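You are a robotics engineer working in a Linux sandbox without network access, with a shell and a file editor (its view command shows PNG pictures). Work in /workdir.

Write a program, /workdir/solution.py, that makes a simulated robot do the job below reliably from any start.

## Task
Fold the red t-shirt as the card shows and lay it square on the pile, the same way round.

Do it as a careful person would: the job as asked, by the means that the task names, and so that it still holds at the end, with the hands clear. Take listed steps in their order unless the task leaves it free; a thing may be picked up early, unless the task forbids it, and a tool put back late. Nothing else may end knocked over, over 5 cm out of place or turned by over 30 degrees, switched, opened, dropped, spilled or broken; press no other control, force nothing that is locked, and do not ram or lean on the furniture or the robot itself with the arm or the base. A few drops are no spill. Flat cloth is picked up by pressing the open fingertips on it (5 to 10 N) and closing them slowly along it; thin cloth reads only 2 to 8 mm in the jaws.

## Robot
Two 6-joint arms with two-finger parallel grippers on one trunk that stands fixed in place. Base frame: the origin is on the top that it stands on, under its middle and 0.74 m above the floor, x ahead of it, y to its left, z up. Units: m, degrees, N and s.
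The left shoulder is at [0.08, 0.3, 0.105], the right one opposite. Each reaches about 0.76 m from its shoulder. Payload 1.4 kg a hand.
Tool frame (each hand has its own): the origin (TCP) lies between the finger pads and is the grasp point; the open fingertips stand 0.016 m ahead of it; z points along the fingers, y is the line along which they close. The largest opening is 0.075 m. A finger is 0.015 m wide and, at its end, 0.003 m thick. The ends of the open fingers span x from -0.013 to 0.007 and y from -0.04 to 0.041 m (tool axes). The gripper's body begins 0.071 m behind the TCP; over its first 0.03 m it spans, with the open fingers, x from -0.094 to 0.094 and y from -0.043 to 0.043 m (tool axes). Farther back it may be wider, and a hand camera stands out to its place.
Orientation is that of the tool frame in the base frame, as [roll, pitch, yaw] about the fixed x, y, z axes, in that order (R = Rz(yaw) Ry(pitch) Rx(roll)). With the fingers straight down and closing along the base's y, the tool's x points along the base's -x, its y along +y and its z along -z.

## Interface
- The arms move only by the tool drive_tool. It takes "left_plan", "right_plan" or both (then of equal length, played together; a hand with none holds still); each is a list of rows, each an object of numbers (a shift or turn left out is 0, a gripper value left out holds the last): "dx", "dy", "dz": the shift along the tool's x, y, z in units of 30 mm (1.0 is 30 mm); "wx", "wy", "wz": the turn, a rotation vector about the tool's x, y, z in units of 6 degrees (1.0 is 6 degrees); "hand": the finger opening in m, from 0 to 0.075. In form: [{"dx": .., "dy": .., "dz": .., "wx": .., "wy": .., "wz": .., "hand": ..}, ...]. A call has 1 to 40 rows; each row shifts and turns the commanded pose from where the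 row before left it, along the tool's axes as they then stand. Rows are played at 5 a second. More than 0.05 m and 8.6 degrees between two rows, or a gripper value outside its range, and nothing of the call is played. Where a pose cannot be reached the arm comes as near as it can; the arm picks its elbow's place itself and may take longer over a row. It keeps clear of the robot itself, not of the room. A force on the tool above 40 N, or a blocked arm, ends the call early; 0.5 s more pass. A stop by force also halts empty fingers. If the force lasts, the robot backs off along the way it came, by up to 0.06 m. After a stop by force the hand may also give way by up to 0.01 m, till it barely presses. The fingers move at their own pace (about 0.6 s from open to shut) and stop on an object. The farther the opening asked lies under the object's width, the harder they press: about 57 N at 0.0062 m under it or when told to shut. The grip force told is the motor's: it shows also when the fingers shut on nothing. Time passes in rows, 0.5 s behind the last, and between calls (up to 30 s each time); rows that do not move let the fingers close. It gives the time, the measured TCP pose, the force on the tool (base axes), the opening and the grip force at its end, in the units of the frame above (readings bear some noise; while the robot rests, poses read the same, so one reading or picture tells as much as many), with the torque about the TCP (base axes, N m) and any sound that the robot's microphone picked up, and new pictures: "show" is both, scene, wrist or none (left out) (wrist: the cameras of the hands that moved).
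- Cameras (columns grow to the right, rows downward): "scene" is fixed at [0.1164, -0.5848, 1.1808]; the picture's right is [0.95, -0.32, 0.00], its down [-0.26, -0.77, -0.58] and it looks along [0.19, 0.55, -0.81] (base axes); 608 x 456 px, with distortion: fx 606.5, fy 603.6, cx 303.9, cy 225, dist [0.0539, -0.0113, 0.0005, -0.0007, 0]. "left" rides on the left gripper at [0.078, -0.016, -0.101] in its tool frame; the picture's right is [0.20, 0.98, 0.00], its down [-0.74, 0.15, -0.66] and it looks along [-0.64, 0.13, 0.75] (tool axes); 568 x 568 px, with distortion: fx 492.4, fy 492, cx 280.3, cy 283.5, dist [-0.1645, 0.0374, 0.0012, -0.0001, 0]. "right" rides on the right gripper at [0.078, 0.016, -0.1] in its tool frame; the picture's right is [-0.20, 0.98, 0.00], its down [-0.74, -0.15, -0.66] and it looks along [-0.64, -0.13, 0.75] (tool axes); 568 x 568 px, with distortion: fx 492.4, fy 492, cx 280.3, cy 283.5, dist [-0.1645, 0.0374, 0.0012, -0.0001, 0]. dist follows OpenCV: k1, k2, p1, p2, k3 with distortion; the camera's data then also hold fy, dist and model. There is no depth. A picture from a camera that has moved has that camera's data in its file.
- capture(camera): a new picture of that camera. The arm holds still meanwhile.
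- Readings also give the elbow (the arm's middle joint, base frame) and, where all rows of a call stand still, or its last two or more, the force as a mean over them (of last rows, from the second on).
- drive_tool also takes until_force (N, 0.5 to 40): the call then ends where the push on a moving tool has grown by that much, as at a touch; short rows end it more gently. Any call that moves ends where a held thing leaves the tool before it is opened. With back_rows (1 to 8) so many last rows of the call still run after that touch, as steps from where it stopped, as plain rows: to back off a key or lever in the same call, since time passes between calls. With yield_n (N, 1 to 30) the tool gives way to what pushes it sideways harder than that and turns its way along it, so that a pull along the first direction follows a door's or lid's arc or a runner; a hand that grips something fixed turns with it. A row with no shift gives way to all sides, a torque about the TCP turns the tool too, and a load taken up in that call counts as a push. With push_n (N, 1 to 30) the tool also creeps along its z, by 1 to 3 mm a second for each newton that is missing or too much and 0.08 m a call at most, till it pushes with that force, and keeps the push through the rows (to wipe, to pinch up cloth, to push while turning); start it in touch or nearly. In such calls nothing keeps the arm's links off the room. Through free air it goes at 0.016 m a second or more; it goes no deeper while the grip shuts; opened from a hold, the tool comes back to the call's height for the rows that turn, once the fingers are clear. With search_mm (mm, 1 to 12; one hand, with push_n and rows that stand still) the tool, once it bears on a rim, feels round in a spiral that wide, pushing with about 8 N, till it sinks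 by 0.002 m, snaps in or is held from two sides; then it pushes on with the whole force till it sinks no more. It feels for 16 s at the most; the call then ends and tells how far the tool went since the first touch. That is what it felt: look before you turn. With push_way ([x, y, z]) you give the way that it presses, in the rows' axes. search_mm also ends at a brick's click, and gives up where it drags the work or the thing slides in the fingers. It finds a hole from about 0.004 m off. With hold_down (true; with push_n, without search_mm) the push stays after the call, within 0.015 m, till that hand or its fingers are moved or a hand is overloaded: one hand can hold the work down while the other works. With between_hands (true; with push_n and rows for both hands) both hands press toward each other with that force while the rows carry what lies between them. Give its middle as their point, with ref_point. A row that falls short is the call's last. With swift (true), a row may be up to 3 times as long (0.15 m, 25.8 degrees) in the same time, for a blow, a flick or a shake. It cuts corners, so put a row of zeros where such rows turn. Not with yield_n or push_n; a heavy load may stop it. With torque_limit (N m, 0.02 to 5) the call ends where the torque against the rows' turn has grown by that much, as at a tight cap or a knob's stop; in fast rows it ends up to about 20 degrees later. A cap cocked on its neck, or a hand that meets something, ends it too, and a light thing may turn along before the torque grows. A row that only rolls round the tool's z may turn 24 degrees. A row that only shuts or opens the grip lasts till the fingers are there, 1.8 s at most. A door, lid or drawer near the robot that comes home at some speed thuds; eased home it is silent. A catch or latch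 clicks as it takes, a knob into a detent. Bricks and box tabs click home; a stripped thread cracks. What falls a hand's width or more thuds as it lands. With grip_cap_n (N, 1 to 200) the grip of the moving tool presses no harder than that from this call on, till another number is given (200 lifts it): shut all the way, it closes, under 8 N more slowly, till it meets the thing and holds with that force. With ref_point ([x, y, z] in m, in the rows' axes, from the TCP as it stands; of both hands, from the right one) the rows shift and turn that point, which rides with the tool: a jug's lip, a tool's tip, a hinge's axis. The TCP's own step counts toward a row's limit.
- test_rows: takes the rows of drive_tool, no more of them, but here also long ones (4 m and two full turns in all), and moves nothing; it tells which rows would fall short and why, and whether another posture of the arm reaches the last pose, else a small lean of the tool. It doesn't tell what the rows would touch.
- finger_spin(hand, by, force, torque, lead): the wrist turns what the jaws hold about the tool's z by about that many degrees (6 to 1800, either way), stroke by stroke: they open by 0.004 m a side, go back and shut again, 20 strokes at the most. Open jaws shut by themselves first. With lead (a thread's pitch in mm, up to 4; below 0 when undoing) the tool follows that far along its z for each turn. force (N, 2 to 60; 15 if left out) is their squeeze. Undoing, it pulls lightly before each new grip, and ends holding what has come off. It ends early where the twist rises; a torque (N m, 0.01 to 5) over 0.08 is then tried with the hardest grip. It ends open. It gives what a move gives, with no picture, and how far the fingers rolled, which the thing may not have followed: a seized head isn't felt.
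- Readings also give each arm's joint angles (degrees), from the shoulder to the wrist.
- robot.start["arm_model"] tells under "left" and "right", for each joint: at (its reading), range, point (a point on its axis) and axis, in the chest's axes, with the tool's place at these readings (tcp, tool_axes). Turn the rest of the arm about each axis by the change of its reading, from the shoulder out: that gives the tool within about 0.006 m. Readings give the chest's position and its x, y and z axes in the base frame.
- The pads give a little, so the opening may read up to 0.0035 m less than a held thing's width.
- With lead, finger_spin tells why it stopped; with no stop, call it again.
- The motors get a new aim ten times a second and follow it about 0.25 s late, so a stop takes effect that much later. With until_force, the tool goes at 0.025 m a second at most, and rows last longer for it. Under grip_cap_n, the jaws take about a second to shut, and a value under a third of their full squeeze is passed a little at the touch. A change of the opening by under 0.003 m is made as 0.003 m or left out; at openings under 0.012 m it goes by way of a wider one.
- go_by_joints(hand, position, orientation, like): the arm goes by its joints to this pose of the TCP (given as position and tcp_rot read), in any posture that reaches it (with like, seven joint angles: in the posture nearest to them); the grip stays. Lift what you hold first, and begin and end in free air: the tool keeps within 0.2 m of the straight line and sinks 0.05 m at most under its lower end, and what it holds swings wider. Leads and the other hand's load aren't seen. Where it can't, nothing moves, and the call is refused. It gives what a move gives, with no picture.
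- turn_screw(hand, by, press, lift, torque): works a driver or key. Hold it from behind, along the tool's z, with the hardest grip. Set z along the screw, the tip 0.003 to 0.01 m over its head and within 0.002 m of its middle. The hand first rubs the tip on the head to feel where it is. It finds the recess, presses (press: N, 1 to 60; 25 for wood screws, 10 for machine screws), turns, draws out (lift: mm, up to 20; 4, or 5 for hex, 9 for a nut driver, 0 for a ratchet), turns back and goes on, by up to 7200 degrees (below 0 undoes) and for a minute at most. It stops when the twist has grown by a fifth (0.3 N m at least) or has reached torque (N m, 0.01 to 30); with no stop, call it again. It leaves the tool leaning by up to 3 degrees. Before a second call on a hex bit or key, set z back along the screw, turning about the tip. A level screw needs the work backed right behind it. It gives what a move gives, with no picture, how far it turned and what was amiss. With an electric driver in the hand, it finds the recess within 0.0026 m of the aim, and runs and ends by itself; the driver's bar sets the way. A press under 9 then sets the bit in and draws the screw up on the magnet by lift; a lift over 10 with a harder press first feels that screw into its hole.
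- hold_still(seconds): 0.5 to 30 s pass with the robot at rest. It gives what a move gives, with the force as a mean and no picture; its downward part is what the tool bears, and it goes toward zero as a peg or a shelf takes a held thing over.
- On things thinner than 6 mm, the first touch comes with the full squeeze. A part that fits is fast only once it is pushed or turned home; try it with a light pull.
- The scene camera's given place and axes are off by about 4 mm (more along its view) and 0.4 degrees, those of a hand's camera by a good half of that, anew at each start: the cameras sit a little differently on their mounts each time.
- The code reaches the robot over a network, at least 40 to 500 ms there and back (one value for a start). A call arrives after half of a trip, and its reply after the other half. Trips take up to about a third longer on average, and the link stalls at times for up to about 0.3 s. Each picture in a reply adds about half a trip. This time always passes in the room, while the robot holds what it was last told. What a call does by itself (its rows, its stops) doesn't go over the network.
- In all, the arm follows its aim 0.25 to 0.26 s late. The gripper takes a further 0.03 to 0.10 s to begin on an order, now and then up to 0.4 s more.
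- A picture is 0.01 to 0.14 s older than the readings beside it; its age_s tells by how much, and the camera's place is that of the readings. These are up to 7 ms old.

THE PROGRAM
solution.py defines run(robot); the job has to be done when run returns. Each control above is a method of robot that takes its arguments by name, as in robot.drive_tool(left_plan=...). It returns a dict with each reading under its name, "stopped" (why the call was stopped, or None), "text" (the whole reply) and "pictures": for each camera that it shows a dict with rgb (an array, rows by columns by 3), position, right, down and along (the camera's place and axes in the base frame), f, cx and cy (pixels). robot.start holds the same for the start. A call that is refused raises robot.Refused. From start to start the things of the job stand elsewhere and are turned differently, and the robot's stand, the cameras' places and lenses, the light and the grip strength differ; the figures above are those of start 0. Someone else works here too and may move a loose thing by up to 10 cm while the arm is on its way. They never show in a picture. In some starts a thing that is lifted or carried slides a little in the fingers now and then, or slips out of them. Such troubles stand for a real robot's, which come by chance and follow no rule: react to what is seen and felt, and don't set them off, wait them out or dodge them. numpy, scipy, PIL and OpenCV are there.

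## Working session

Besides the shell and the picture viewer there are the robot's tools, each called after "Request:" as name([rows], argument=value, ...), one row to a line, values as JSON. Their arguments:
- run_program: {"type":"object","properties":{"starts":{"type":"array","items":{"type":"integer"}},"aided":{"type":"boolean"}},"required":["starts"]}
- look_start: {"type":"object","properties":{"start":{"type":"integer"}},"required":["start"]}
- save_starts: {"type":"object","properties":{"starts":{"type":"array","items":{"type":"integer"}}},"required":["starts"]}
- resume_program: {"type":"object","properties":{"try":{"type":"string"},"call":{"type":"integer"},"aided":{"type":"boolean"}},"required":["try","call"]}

Start 0 reads:
time_s: 0.0
left_position: [0.397, 0.2944, 0.1155]
left_tcp_rot: [-179.4, -0.7, -179.9]
left_contact_force: [0.3, -0.4, 1.0]
left_ft_torque: [0.01, 0.01, 0.01]
left_opening: 0.0749
left_grasp_force: 0.1
left_joint angles: [0.6, 25.1, 0.0, 76.1, 79.6, 89.4, 0.6]
left_elbow: [0.1922, 0.299, 0.3439]
right_position: [0.3981, -0.2941, 0.1205]
right_tcp_rot: [179.2, -1.4, 179.9]
right_contact_force: [-0.4, -0.5, 0.0]
right_ft_torque: [0.04, -0.01, 0.0]
right_opening: 0.0749
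right_grasp_force: 0.0
right_joint angles: [0.6, 26.1, 0.0, 73.7, 81.6, 89.2, 0.7]
right_elbow: [0.1962, -0.2992, 0.3422]
chest position: [-0.0, 0.0, 0.1051]
chest axes: [[1.0, 0.0, 0.0], [0.0, 1.0, 0.0], [0.0, 0.0, 1.0]]
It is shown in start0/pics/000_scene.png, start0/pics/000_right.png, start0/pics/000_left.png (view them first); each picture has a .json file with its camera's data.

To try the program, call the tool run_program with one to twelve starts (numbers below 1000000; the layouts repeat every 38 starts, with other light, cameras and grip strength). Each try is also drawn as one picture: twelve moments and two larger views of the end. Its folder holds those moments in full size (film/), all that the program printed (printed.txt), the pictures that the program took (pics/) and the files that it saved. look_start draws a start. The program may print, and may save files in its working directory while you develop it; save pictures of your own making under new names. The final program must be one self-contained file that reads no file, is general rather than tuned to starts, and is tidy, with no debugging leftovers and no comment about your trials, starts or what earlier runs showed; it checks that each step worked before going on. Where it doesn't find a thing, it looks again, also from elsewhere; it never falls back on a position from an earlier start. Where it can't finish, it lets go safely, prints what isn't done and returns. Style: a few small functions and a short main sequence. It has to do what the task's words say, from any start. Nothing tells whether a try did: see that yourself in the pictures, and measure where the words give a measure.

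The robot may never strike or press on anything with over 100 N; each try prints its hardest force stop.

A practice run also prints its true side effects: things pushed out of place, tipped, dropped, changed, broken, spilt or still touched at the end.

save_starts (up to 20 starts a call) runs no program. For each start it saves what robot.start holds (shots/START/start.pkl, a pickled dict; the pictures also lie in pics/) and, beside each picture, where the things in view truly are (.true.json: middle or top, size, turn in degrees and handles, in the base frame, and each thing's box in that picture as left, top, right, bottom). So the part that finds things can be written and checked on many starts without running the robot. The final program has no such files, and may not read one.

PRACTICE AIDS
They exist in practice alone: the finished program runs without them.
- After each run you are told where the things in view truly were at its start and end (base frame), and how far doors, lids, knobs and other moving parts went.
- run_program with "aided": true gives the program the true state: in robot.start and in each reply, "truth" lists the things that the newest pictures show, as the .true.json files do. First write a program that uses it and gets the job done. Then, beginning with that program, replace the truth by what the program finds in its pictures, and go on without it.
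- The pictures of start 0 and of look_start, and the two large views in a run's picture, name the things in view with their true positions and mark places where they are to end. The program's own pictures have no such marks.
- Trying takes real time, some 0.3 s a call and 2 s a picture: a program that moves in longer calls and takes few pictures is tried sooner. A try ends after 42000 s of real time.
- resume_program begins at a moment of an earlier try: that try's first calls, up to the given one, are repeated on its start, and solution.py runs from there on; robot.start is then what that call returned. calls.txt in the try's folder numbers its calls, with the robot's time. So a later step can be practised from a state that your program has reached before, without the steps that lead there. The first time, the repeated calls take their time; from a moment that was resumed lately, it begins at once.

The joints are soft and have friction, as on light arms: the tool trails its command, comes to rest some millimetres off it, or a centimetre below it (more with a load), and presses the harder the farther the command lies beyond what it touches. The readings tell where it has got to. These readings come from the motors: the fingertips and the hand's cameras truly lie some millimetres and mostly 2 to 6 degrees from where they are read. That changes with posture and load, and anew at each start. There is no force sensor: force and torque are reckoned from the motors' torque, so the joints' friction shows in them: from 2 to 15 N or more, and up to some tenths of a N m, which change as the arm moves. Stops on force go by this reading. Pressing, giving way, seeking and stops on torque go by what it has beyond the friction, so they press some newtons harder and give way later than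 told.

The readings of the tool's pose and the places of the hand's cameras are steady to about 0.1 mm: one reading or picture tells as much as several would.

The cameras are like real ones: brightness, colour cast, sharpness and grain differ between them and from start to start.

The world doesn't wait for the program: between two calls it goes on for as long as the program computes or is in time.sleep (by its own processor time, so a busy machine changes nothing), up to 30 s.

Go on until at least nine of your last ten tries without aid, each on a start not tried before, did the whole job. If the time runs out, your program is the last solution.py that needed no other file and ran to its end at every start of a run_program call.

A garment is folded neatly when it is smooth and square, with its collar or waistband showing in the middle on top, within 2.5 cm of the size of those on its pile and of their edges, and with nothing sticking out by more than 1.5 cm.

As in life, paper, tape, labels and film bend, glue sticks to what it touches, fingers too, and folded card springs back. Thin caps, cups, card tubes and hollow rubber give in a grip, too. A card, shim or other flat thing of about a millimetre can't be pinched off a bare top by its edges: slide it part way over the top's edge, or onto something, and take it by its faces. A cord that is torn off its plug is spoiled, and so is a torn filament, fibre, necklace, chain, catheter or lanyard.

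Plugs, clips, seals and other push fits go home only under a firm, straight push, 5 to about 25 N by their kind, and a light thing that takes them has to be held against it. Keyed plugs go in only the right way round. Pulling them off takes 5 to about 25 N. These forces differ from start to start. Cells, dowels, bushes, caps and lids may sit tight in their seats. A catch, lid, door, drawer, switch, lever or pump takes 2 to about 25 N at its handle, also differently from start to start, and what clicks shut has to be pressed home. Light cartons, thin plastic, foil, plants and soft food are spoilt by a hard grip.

```bash
cd /workdir; ls -laR . | head -50; cat start0/pics/*.json; nproc; python3 -V
```

```text
.:
total 16
drwxr-xr-x  4 agent agent 4096 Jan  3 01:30 .
drwxr-xr-x 22 root  root  4096 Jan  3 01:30 ..
drwxr-xr-x  2 agent agent 4096 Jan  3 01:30 pics
drwxr-xr-x  3 agent agent 4096 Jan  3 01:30 start0

./pics:
total 8
drwxr-xr-x 2 agent agent 4096 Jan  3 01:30 .
drwxr-xr-x 4 agent agent 4096 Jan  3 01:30 ..

./start0:
total 12
drwxr-xr-x 3 agent agent 4096 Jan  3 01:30 .
drwxr-xr-x 4 agent agent 4096 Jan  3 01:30 ..
drwxr-xr-x 2 agent agent 4096 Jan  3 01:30 pics

./start0/pics:
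total 1240
drwxr-xr-x 2 agent agent   4096 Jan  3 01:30 .
drwxr-xr-x 3 agent agent   4096 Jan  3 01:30 ..
-rw-r--r-- 1 agent agent    277 Jan  1  1970 000_left.json
-rw-r--r-- 1 agent agent 422262 Jan  1  1970 000_left.png
-rw-r--r-- 1 agent agent    279 Jan  1  1970 000_right.json
-rw-r--r-- 1 agent agent 390808 Jan  1  1970 000_right.png
-rw-r--r-- 1 agent agent    278 Jan  1  1970 000_scene.json
-rw-r--r-- 1 agent agent 429437 Jan  1  1970 000_scene.png
{"position": [0.3212, 0.2801, 0.2163], "right": [-0.2044, 0.9789, -0.0086], "down": [0.747, 0.1617, 0.6448], "along": [0.6326, 0.1254, -0.7643], "f": 492.4, "cx": 280.3, "cy": 283.5, "fy": 492.0, "dist": [-0.1645, 0.0374, 0.0012, -0.0001, 0], "model": "radial", "age_s": 0.093}{"position": [0.3225, -0.2789, 0.2225], "right": [0.2048, 0.9788, 0.0067], "down": [0.7539, -0.1621, 0.6366], "along": [0.6242, -0.1253, -0.7711], "f": 492.4, "cx": 280.3, "cy": 283.5, "fy": 492.0, "dist": [-0.1645, 0.0374, 0.0012, -0.0001, 0], "model": "radial", "age_s": 0.091}{"position": [0.1164, -0.5848, 1.1808], "right": [0.9467, -0.3223, 0.0], "down": [-0.2624, -0.7707, -0.5807], "along": [0.1871, 0.5497, -0.8141], "f": 606.5, "cx": 303.9, "cy": 225.0, "fy": 603.6, "dist": [0.0539, -0.0113, 0.0005, -0.0007, 0], "model": "radial", "age_s": 0.079}2
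Python 3.13.15
```

View /workdir/start0/pics/000_scene.png

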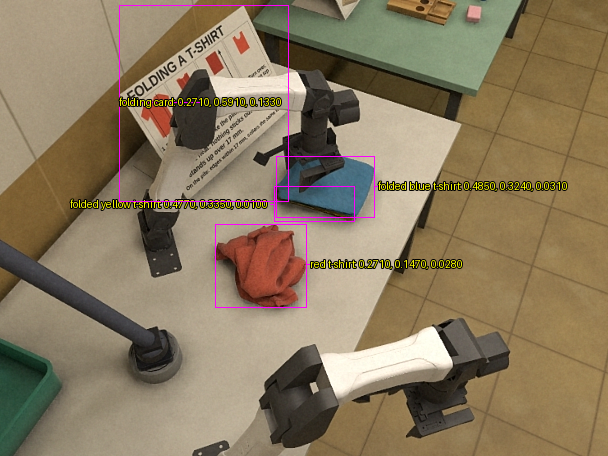

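View /workdir/start0/pics/000_left.png

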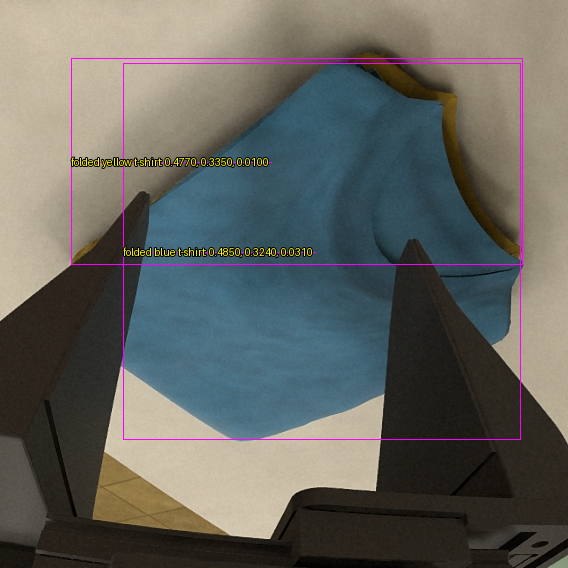

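View /workdir/start0/pics/000_right.png

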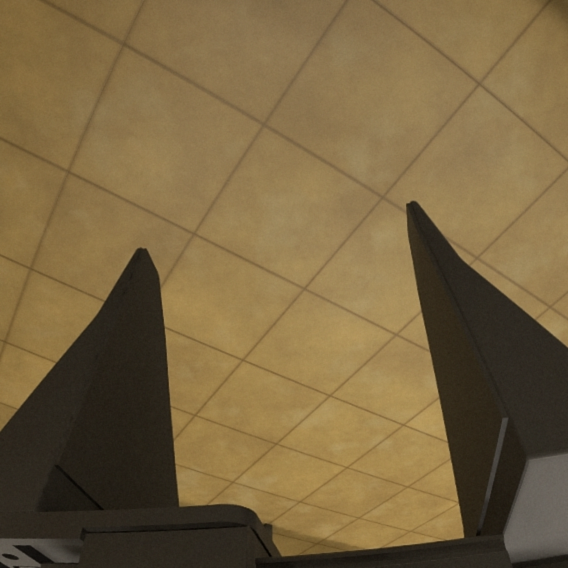

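Request:
save_starts(starts=[0,1,2,3,4,5,6,7,8,9,10,11,12,13,14,15,16,17,18,19])

```text
shots/0: start.pkl, pics/000_scene.true.json, pics/000_right.true.json, pics/000_left.true.json
shots/1: start.pkl, pics/000_scene.true.json, pics/000_right.true.json, pics/000_left.true.json
shots/2: start.pkl, pics/000_scene.true.json, pics/000_right.true.json, pics/000_left.true.json
shots/3: start.pkl, pics/000_scene.true.json, pics/000_right.true.json, pics/000_left.true.json
shots/4: start.pkl, pics/000_scene.true.json, pics/000_right.true.json, pics/000_left.true.json
shots/5: start.pkl, pics/000_scene.true.json, pics/000_right.true.json, pics/000_left.true.json
shots/6: start.pkl, pics/000_scene.true.json, pics/000_right.true.json, pics/000_left.true.json
shots/7: start.pkl, pics/000_scene.true.json, pics/000_right.true.json, pics/000_left.true.json
shots/8: start.pkl, pics/000_scene.true.json, pics/000_right.true.json, pics/000_left.true.json
shots/9: start.pkl, pics/000_scene.true.json, pics/000_right.true.json, pics/000_left.true.json
shots/10: start.pkl, pics/000_scene.true.json, pics/000_right.true.json, pics/000_left.true.json
shots/11: start.pkl, pics/000_scene.true.json, pics/000_right.true.json, pics/000_left.true.json
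shots/12: start.pkl, pics/000_scene.true.json, pics/000_right.true.json, pics/000_left.true.json
shots/13: start.pkl, pics/000_scene.true.json, pics/000_right.true.json, pics/000_left.true.json
shots/14: start.pkl, pics/000_scene.true.json, pics/000_right.true.json, pics/000_left.true.json
shots/15: start.pkl, pics/000_scene.true.json, pics/000_right.true.json, pics/000_left.true.json
shots/16: start.pkl, pics/000_scene.true.json, pics/000_right.true.json, pics/000_left.true.json
shots/17: start.pkl, pics/000_scene.true.json, pics/000_right.true.json, pics/000_left.true.json
shots/18: start.pkl, pics/000_scene.true.json, pics/000_right.true.json, pics/000_left.true.json
shots/19: start.pkl, pics/000_scene.true.json, pics/000_right.true.json, pics/000_left.true.json
```

Request:
look_start(start=1)

```text
time_s: 0.0
left_position: [0.3979, 0.2948, 0.115]
left_tcp_rot: [-179.3, -0.5, 180.0]
left_contact_force: [0.1, 0.0, 1.4]
left_ft_torque: [0.0, -0.04, -0.03]
left_opening: 0.075
left_grasp_force: 0.1
left_joint angles: [0.5, 25.1, 0.0, 76.2, 79.1, 89.3, 0.5]
left_elbow: [0.1921, 0.2989, 0.344]
right_position: [0.3984, -0.2942, 0.1201]
right_tcp_rot: [179.4, -1.3, 179.9]
right_contact_force: [-0.8, -0.1, -0.9]
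right_ft_torque: [-0.03, -0.03, 0.03]
right_opening: 0.075
right_grasp_force: 0.0
right_joint angles: [0.6, 26.2, 0.0, 73.7, 81.5, 89.4, 0.7]
right_elbow: [0.1961, -0.2989, 0.3422]
chest position: [0.0, 0.0001, 0.1051]
chest axes: [[1.0, 0.0, 0.0], [0.0, 1.0, 0.0], [0.0, 0.0, 1.0]]
pictures: runs/002_start1/pics/000_scene.png, runs/002_start1/pics/000_right.png, runs/002_start1/pics/000_left.png
```

```bash
cd /workdir; for s in 0 1 2; do cat shots/$s/pics/000_scene.true.json; echo; done; python3 -c "
import pickle
d=pickle.load(open('shots/0/start.pkl','rb'))
for k,v in d.items():
    if k!='pictures': print(k,':',v)
for k,v in d['pictures'].items(): print(k,{a:b for a,b in v.items() if a!='rgb'})
"
mkdir -p tmp; python3 -c "
from PIL import Image
for n,r in enumerate([range(0,6),range(6,12),range(12,20)]):
    im=Image.new('RGB',(608*3,456*((len(r)+2)//3)))
    for i,s in enumerate(r):
        im.paste(Image.open(f'shots/{s}/pics/000_scene.png'),(608*(i%3),456*(i//3)))
    im.save(f'tmp/m{n}.png')
"; pip list 2>/dev/null; which gcc g++ cc clang
```

```text
{"time_s": 0.0, "things": [{"name": "red t-shirt", "centre": [0.271, 0.147, 0.028], "corners": [[0.221, 0.06, 0.038], [0.316, 0.036, 0.013], [0.335, 0.238, 0.011], [0.189, 0.244, 0.008]], "top_z": 0.073, "own_corners": [[0.318, 0.102, 0.002], [0.333, 0.192, 0.002], [0.318, 0.231, 0.001], [0.272, 0.053, 0.001]], "lies_open": 0.2, "neck": [0.191, 0.211, 0.002], "box": [215, 224, 306, 307]}, {"name": "folded blue t-shirt", "centre": [0.485, 0.324, 0.031], "size": [0.189, 0.229, 0.021], "yaw": 52.0, "tilt": 0, "foot_top_z": [0.021, 0.042], "box": [276, 156, 374, 217]}, {"name": "folded yellow t-shirt", "centre": [0.477, 0.335, 0.01], "size": [0.189, 0.229, 0.021], "yaw": 49.0, "tilt": 0, "foot_top_z": [-0.002, 0.022],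 "box": [274, 186, 354, 221]}, {"name": "folding card", "centre": [0.271, 0.591, 0.133], "size": [0.42, 0.193, 0.265], "yaw": 34.0, "tilt": 0, "foot_top_z": [0.0, 0.265], "box": [119, 5, 288, 201]}]}
{"time_s": 0.0, "things": [{"name": "red t-shirt", "centre": [0.234, 0.1, 0.028], "corners": [[0.145, 0.056, 0.038], [0.21, -0.018, 0.013], [0.339, 0.139, 0.011], [0.222, 0.226, 0.008]], "top_z": 0.073, "own_corners": [[0.249, 0.036, 0.002], [0.312, 0.102, 0.002], [0.321, 0.142, 0.001], [0.183, 0.022, 0.001]], "lies_open": 0.2, "neck": [0.205, 0.197, 0.002], "box": [181, 164, 275, 257]}, {"name": "folded blue t-shirt", "centre": [0.556, 0.303, 0.031], "size": [0.189, 0.229, 0.021], "yaw": 26.0, "tilt": 0, "foot_top_z": [0.021, 0.042], "box": [209, 320, 352, 442]}, {"name": "folded yellow t-shirt", "centre": [0.557, 0.314, 0.01], "size": [0.189, 0.229, 0.021], "yaw": 23.0, "tilt": 0, "foot_top_z": [-0.002, 0.022], "box": [221, 343, 356, 446]}, {"name": "folding card", "centre": [0.32, 0.577, 0.133], "size": [0.42, 0.193, 0.265], "yaw": 63.0, "tilt": 0, "foot_top_z": [0.0, 0.265], "box": [340, 128, 620, 422]}]}
{"time_s": 0.0, "things": [{"name": "red t-shirt", "centre": [0.321, 0.199, 0.028], "corners": [[0.257, 0.122, 0.038], [0.347, 0.082, 0.013], [0.4, 0.278, 0.011], [0.257, 0.308, 0.008]], "top_z": 0.073, "own_corners": [[0.36, 0.146, 0.002], [0.39, 0.233, 0.002], [0.382, 0.273, 0.001], [0.306, 0.106, 0.001]], "lies_open": 0.2, "neck": [0.254, 0.276, 0.002], "box": [188, 242, 306, 322]}, {"name": "folded blue t-shirt", "centre": [0.6, 0.401, 0.031], "size": [0.189, 0.229, 0.021], "yaw": 15.0, "tilt": 0, "foot_top_z": [0.021, 0.042], "box": [293, 350, 456, 459]}, {"name": "folded yellow t-shirt", "centre": [0.603, 0.409, 0.01], "size": [0.189, 0.229, 0.021], "yaw": 13.0, "tilt":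 0, "foot_top_z": [-0.002, 0.022], "box": [427, 376, 459, 459]}, {"name": "folding card", "centre": [0.292, 0.614, 0.133], "size": [0.42, 0.193, 0.265], "yaw": 45.0, "tilt": 0, "foot_top_z": [0.0, 0.265], "box": [355, 105, 619, 373]}]}
stopped : None
text : time_s: 0.0
left_position: [0.397, 0.2944, 0.1155]
left_tcp_rot: [-179.4, -0.7, -179.9]
left_contact_force: [0.3, -0.4, 1.0]
left_ft_torque: [0.01, 0.01, 0.01]
left_opening: 0.0749
left_grasp_force: 0.1
left_joint angles: [0.6, 25.1, 0.0, 76.1, 79.6, 89.4, 0.6]
left_elbow: [0.1922, 0.299, 0.3439]
right_position: [0.3981, -0.2941, 0.1205]
right_tcp_rot: [179.2, -1.4, 179.9]
right_contact_force: [-0.4, -0.5, 0.0]
right_ft_torque: [0.04, -0.01, 0.0]
right_opening: 0.0749
right_grasp_force: 0.0
right_joint angles: [0.6, 26.1, 0.0, 73.7, 81.6, 89.2, 0.7]
right_elbow: [0.1962, -0.2992, 0.3422]
chest position: [-0.0, 0.0, 0.1051]
chest axes: [[1.0, 0.0, 0.0], [0.0, 1.0, 0.0], [0.0, 0.0, 1.0]]
time_s : 0.0
left_position : [0.397, 0.2944, 0.1155]
left_tcp_rot : [-179.4, -0.7, -179.9]
left_contact_force : [0.3, -0.4, 1.0]
left_ft_torque : [0.01, 0.01, 0.01]
left_opening : 0.0749
left_grasp_force : 0.1
left_joint angles : [0.6, 25.1, 0.0, 76.1, 79.6, 89.4, 0.6]
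left_elbow : [0.1922, 0.299, 0.3439]
right_position : [0.3981, -0.2941, 0.1205]
right_tcp_rot : [179.2, -1.4, 179.9]
right_contact_force : [-0.4, -0.5, 0.0]
right_ft_torque : [0.04, -0.01, 0.0]
right_opening : 0.0749
right_grasp_force : 0.0
right_joint angles : [0.6, 26.1, 0.0, 73.7, 81.6, 89.2, 0.7]
right_elbow : [0.1962, -0.2992, 0.3422]
chest position : [-0.0, 0.0, 0.1051]
chest axes : [[1.0, 0.0, 0.0], [0.0, 1.0, 0.0], [0.0, 0.0, 1.0]]
arm_model : {'left': {'at': [0.57, 25.12, 0.0, 76.06, 79.55, 89.38, 0.62], 'range': [[-148.0, 173.0], [-88.0, 118.0], [0.0, 0.0], [2.0, 175.0], [-88.0, 88.0], [2.0, 178.0], [-118.0, 118.0]], 'point': [[0.06, 0.3, -0.0409], [0.08, 0.2998, 0.0], [0.08, 0.2998, 0.0], [0.1921, 0.2987, 0.2391], [0.444, 0.2962, 0.2504], [0.4826, 0.2958, 0.1759], [0.4426, 0.2958, 0.1411]], 'axis': [[0.0, 0.0, -1.0], [0.01, 1.0, 0.0], [0.0, 0.0, 0.0], [0.01, 1.0, 0.0], [0.01, 1.0, 0.0], [0.9999, -0.01, -0.0128], [0.0129, 0.0108, 0.9999]], 'slides': [False, False, False, False, False, False, False], 'tcp': [0.3969, 0.2944, 0.0107], 'tool_axes': [[-0.9999, -0.0009, 0.0129], [-0.001, 0.9999, -0.0107], [-0.0129, -0.0108, -0.9999]]}, 'right': {'at': [0.55, 26.08, 0.0, 73.73, 81.55, 89.23, 0.67], 'range': [[-148.0, 173.0], [-88.0, 118.0], [0.0, 0.0], [2.0, 175.0], [-88.0, 88.0], [2.0, 178.0], [-118.0, 118.0]], 'point': [[0.06, -0.3, -0.0409], [0.08, -0.2998, 0.0], [0.08, -0.2998, 0.0], [0.1961, -0.2987, 0.2372], [0.4477, -0.2962, 0.2546], [0.4854, -0.2959, 0.1796], [0.4451, -0.2958, 0.1453]], 'axis': [[0.0, 0.0, 1.0], [-0.0096, 1.0, 0.0], [0.0, 0.0, 0.0], [-0.0096, 1.0, 0.0], [-0.0096, 1.0, 0.0], [-0.9997, -0.0096, 0.0237], [-0.0238, 0.0133, -0.9996]], 'slides': [False, False, False, False, False, False, False], 'tcp': [0.398, -0.294, 0.0154], 'tool_axes': [[-0.9997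, 0.002, 0.0239], [0.0023, 0.9999, 0.0132], [-0.0238, 0.0133, -0.9996]]}}
scene {'position': array([ 0.1164, -0.5848,  1.1808]), 'right': array([ 0.9467, -0.3223,  0.    ]), 'down': array([-0.2624, -0.7707, -0.5807]), 'along': array([ 0.1871,  0.5497, -0.8141]), 'f': 606.5, 'cx': 303.9, 'cy': 225.0, 'fy': 603.6, 'dist': array([ 0.0539, -0.0113,  0.0005, -0.0007,  0.    ]), 'model': 'radial', 'age_s': 0.079}
right {'position': array([ 0.3225, -0.2789,  0.2225]), 'right': array([0.2048, 0.9788, 0.0067]), 'down': array([ 0.7539, -0.1621,  0.6366]), 'along': array([ 0.6242, -0.1253, -0.7711]), 'f': 492.4, 'cx': 280.3, 'cy': 283.5, 'fy': 492.0, 'dist': array([-1.645e-01,  3.740e-02,  1.200e-03, -1.000e-04,  0.000e+00]), 'model': 'radial', 'age_s': 0.091}
left {'position': array([0.3212, 0.2801, 0.2163]), 'right': array([-0.2044,  0.9789, -0.0086]), 'down': array([0.747 , 0.1617, 0.6448]), 'along': array([ 0.6326,  0.1254, -0.7643]), 'f': 492.4, 'cx': 280.3, 'cy': 283.5, 'fy': 492.0, 'dist': array([-1.645e-01,  3.740e-02,  1.200e-03, -1.000e-04,  0.000e+00]), 'model': 'radial', 'age_s': 0.093}which: no gcc in (/usr/local/sbin:/usr/local/bin:/usr/sbin:/usr/bin:/sbin:/bin)
which: no g++ in (/usr/local/sbin:/usr/local/bin:/usr/sbin:/usr/bin:/sbin:/bin)
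which: no cc in (/usr/local/sbin:/usr/local/bin:/usr/sbin:/usr/bin:/sbin:/bin)
which: no clang in (/usr/local/sbin:/usr/local/bin:/usr/sbin:/usr/bin:/sbin:/bin)
```

View /workdir/tmp/m0.png

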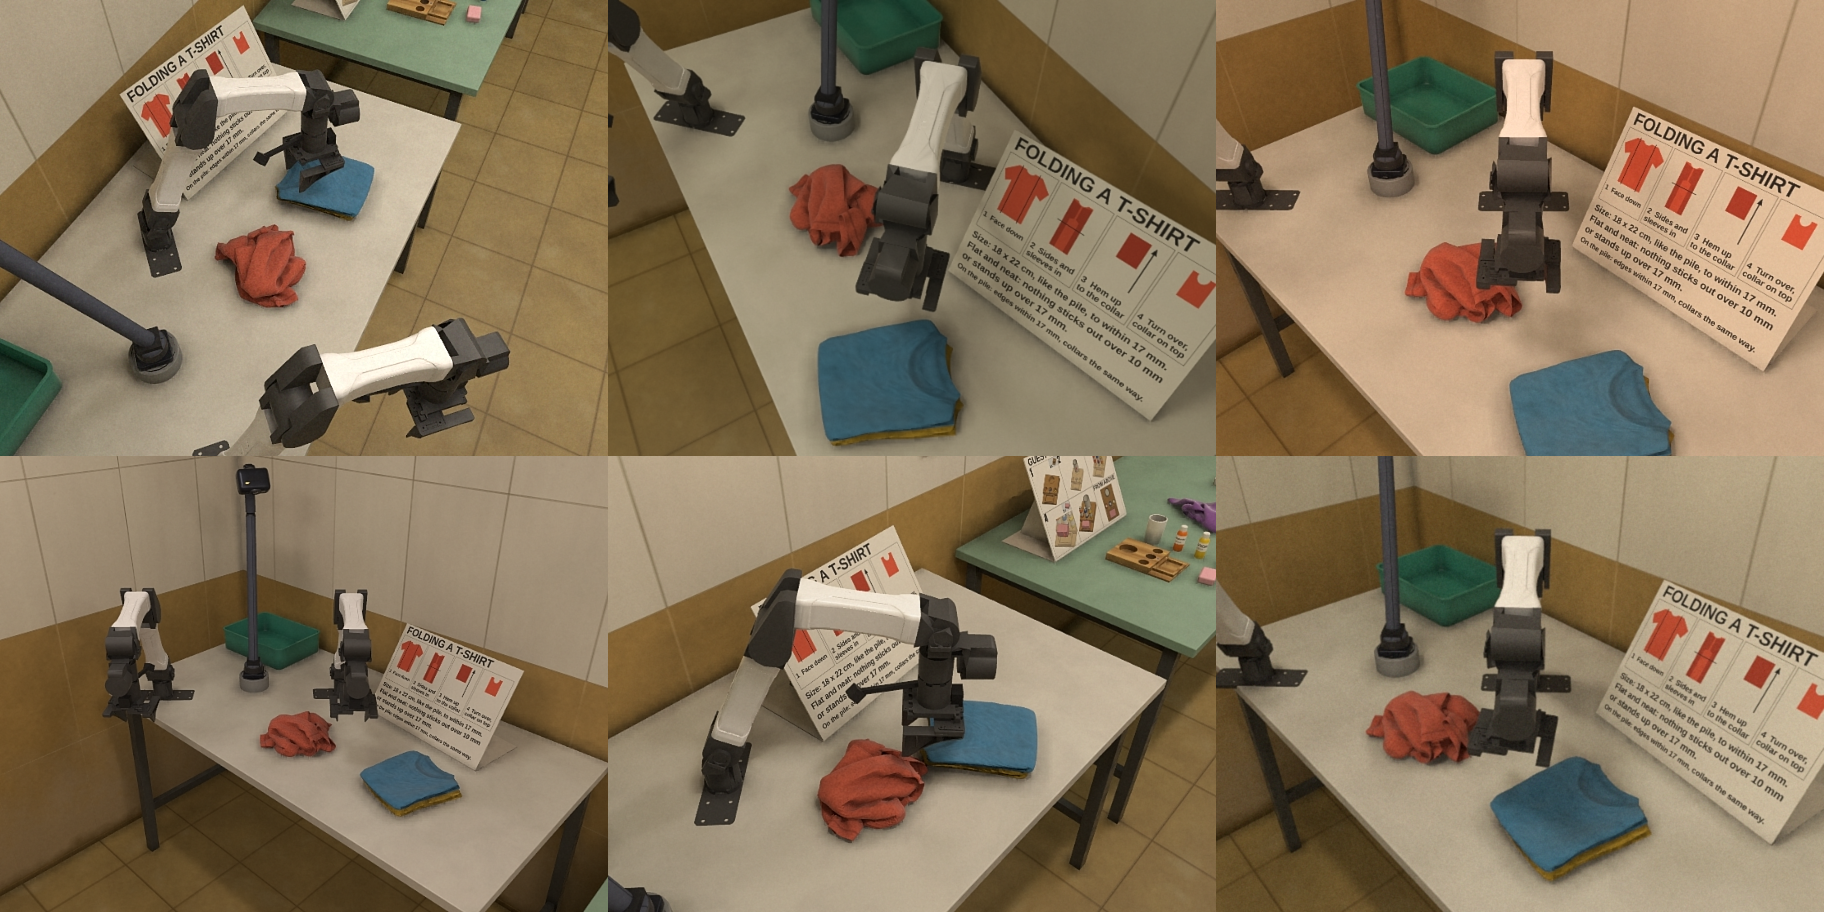

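View /workdir/tmp/m1.png

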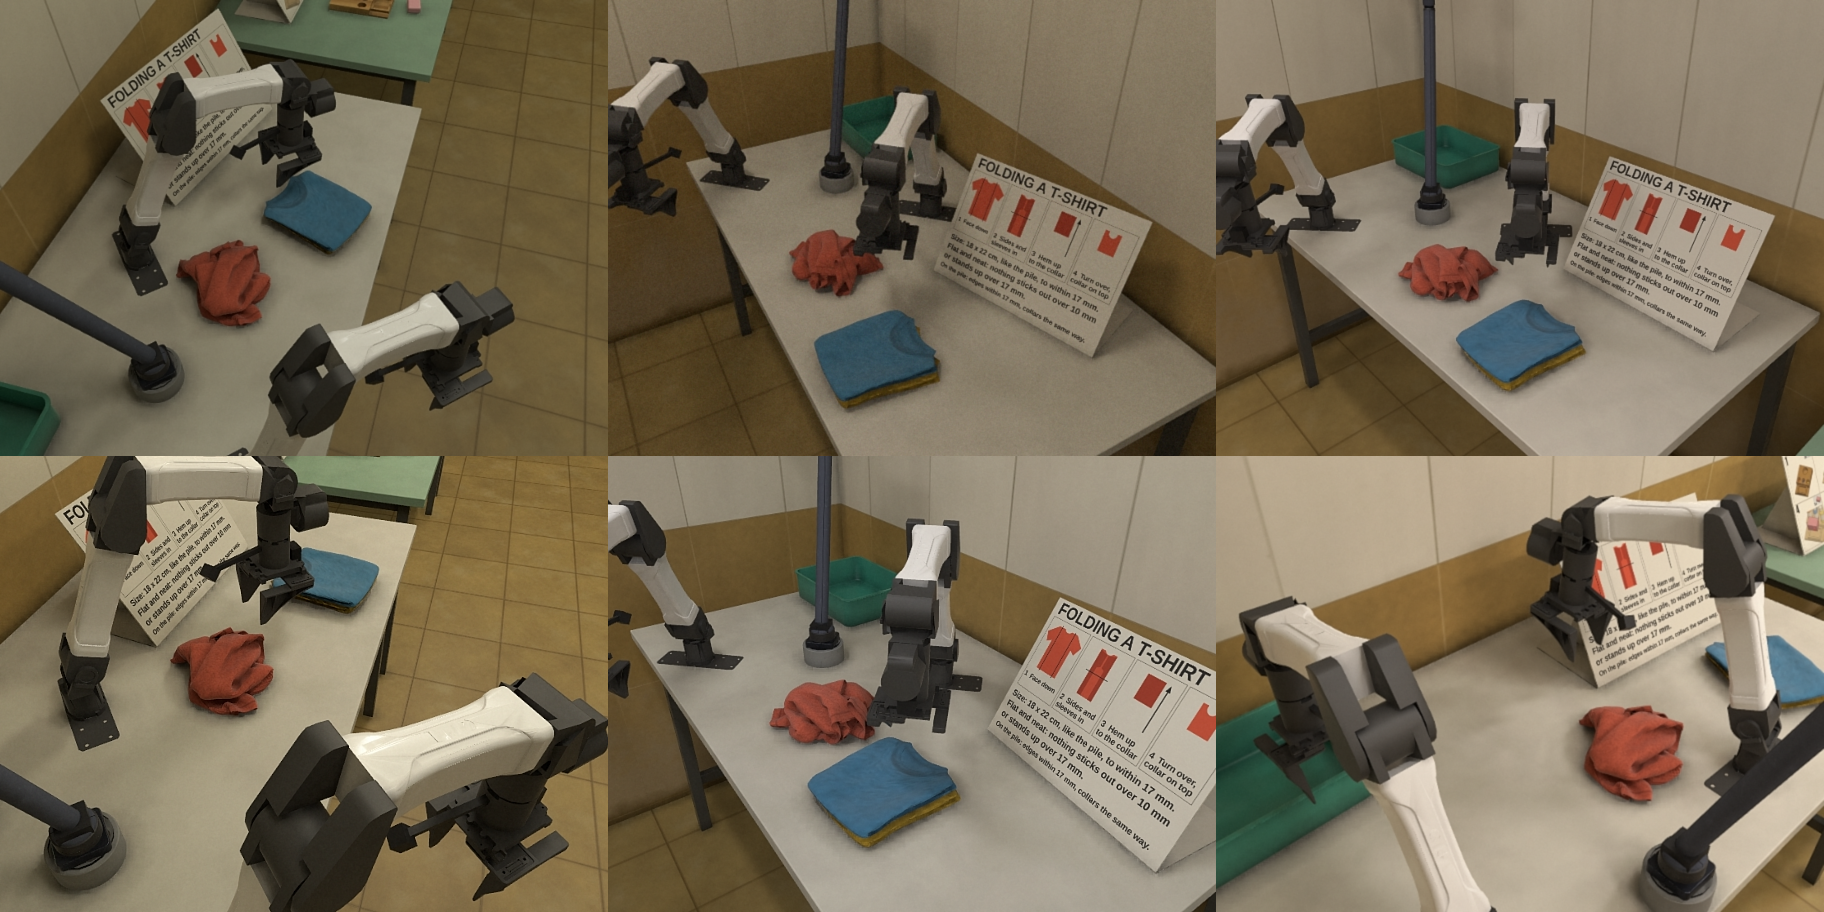

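View /workdir/tmp/m2.png

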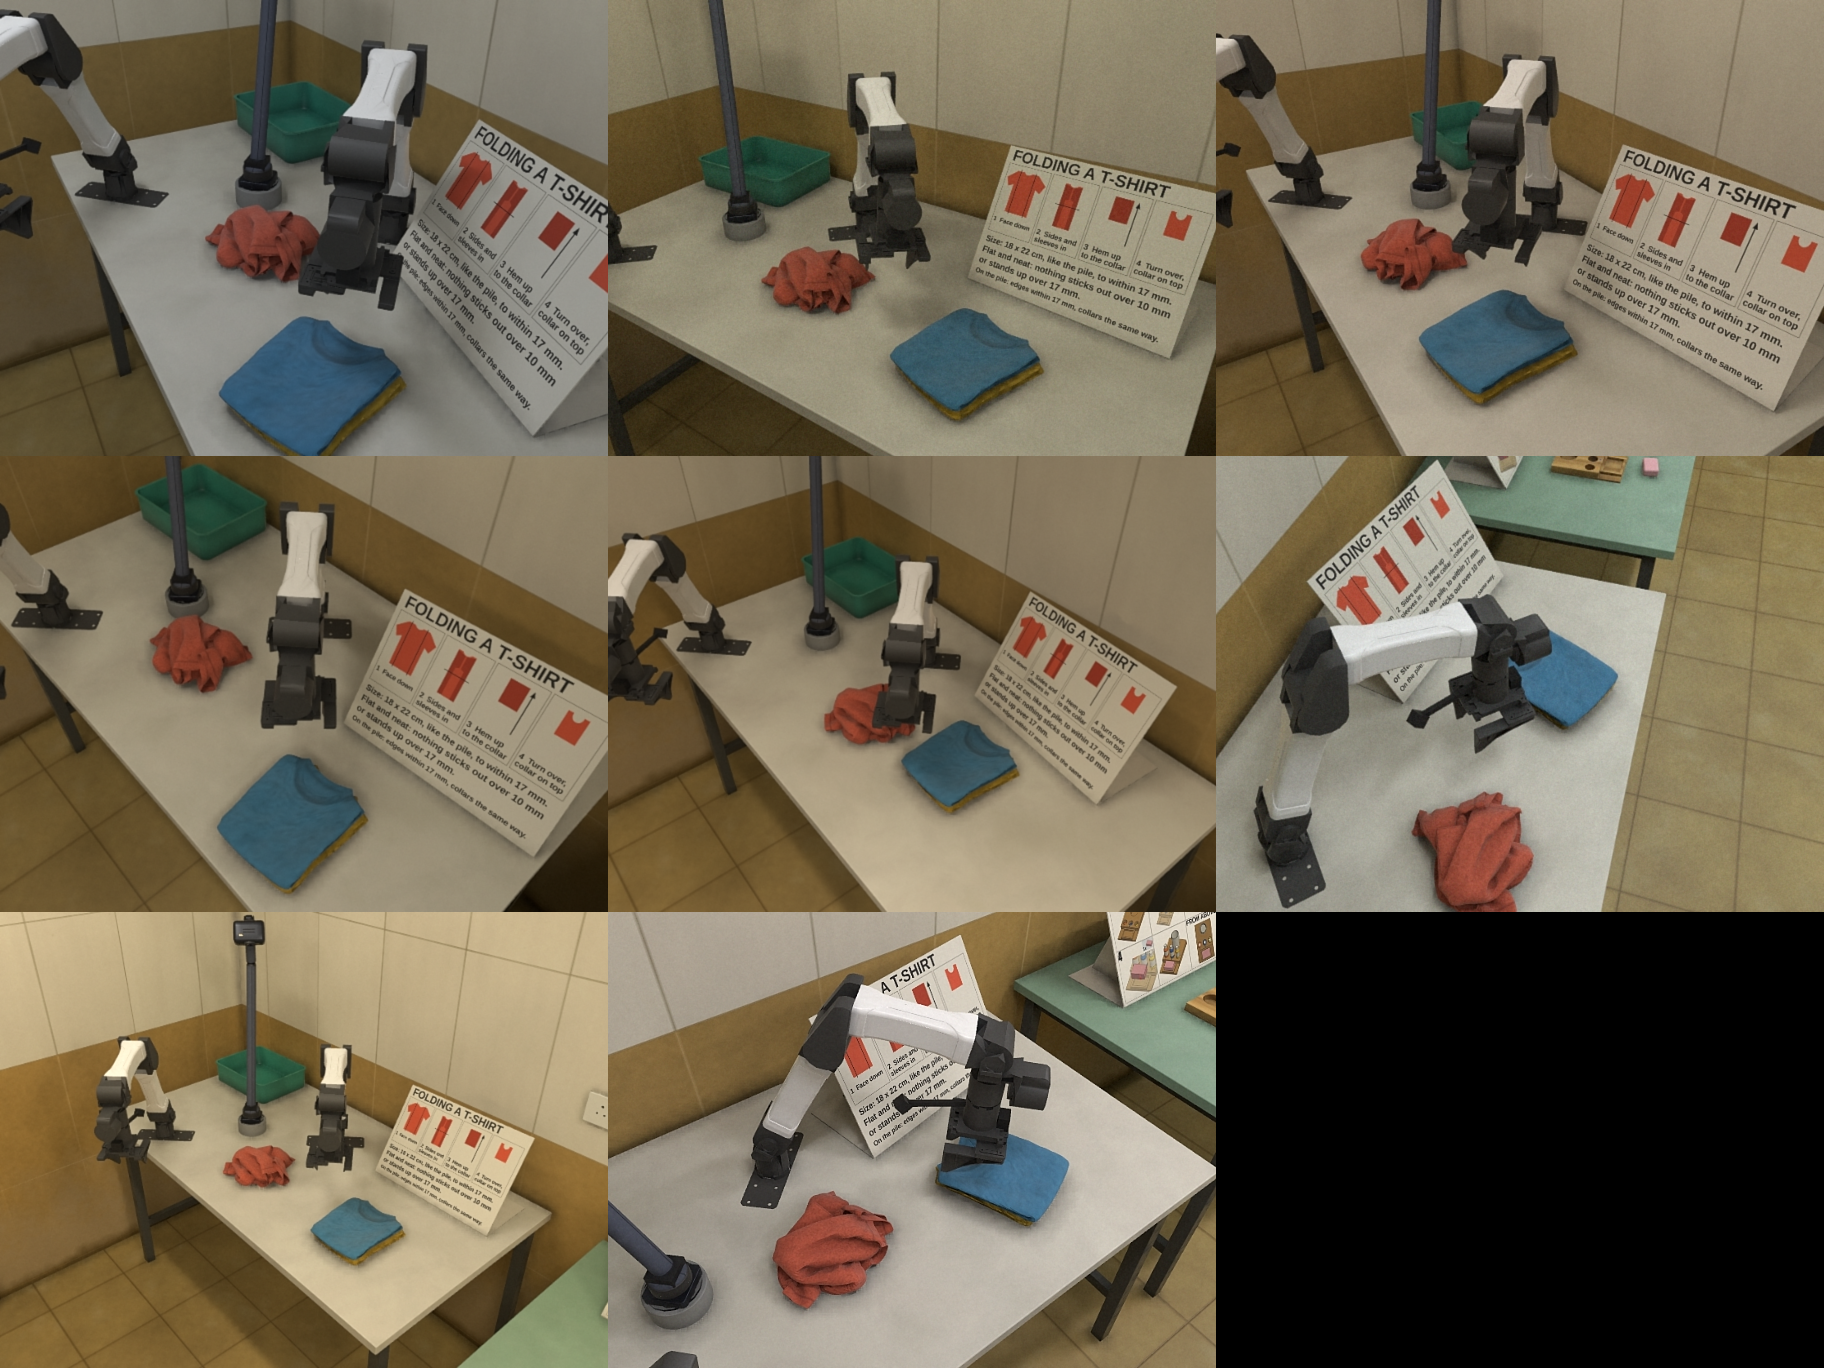

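Request:
save_starts(starts=[20,21,22,23,24,25,26,27,28,29,30,31,32,33,34,35,36,37,38,39])

```text
shots/20: start.pkl, pics/000_scene.true.json, pics/000_right.true.json, pics/000_left.true.json
shots/21: start.pkl, pics/000_scene.true.json, pics/000_right.true.json, pics/000_left.true.json
shots/22: start.pkl, pics/000_scene.true.json, pics/000_right.true.json, pics/000_left.true.json
shots/23: start.pkl, pics/000_scene.true.json, pics/000_right.true.json, pics/000_left.true.json
shots/24: start.pkl, pics/000_scene.true.json, pics/000_right.true.json, pics/000_left.true.json
shots/25: start.pkl, pics/000_scene.true.json, pics/000_right.true.json, pics/000_left.true.json
shots/26: start.pkl, pics/000_scene.true.json, pics/000_right.true.json, pics/000_left.true.json
shots/27: start.pkl, pics/000_scene.true.json, pics/000_right.true.json, pics/000_left.true.json
shots/28: start.pkl, pics/000_scene.true.json, pics/000_right.true.json, pics/000_left.true.json
shots/29: start.pkl, pics/000_scene.true.json, pics/000_right.true.json, pics/000_left.true.json
shots/30: start.pkl, pics/000_scene.true.json, pics/000_right.true.json, pics/000_left.true.json
shots/31: start.pkl, pics/000_scene.true.json, pics/000_right.true.json, pics/000_left.true.json
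shots/32: start.pkl, pics/000_scene.true.json, pics/000_right.true.json, pics/000_left.true.json
shots/33: start.pkl, pics/000_scene.true.json, pics/000_right.true.json, pics/000_left.true.json
shots/34: start.pkl, pics/000_scene.true.json, pics/000_right.true.json, pics/000_left.true.json
shots/35: start.pkl, pics/000_scene.true.json, pics/000_right.true.json, pics/000_left.true.json
shots/36: start.pkl, pics/000_scene.true.json, pics/000_right.true.json, pics/000_left.true.json
shots/37: start.pkl, pics/000_scene.true.json, pics/000_right.true.json, pics/000_left.true.json
shots/38: start.pkl, pics/000_scene.true.json, pics/000_right.true.json, pics/000_left.true.json
shots/39: start.pkl, pics/000_scene.true.json, pics/000_right.true.json, pics/000_left.true.json
```

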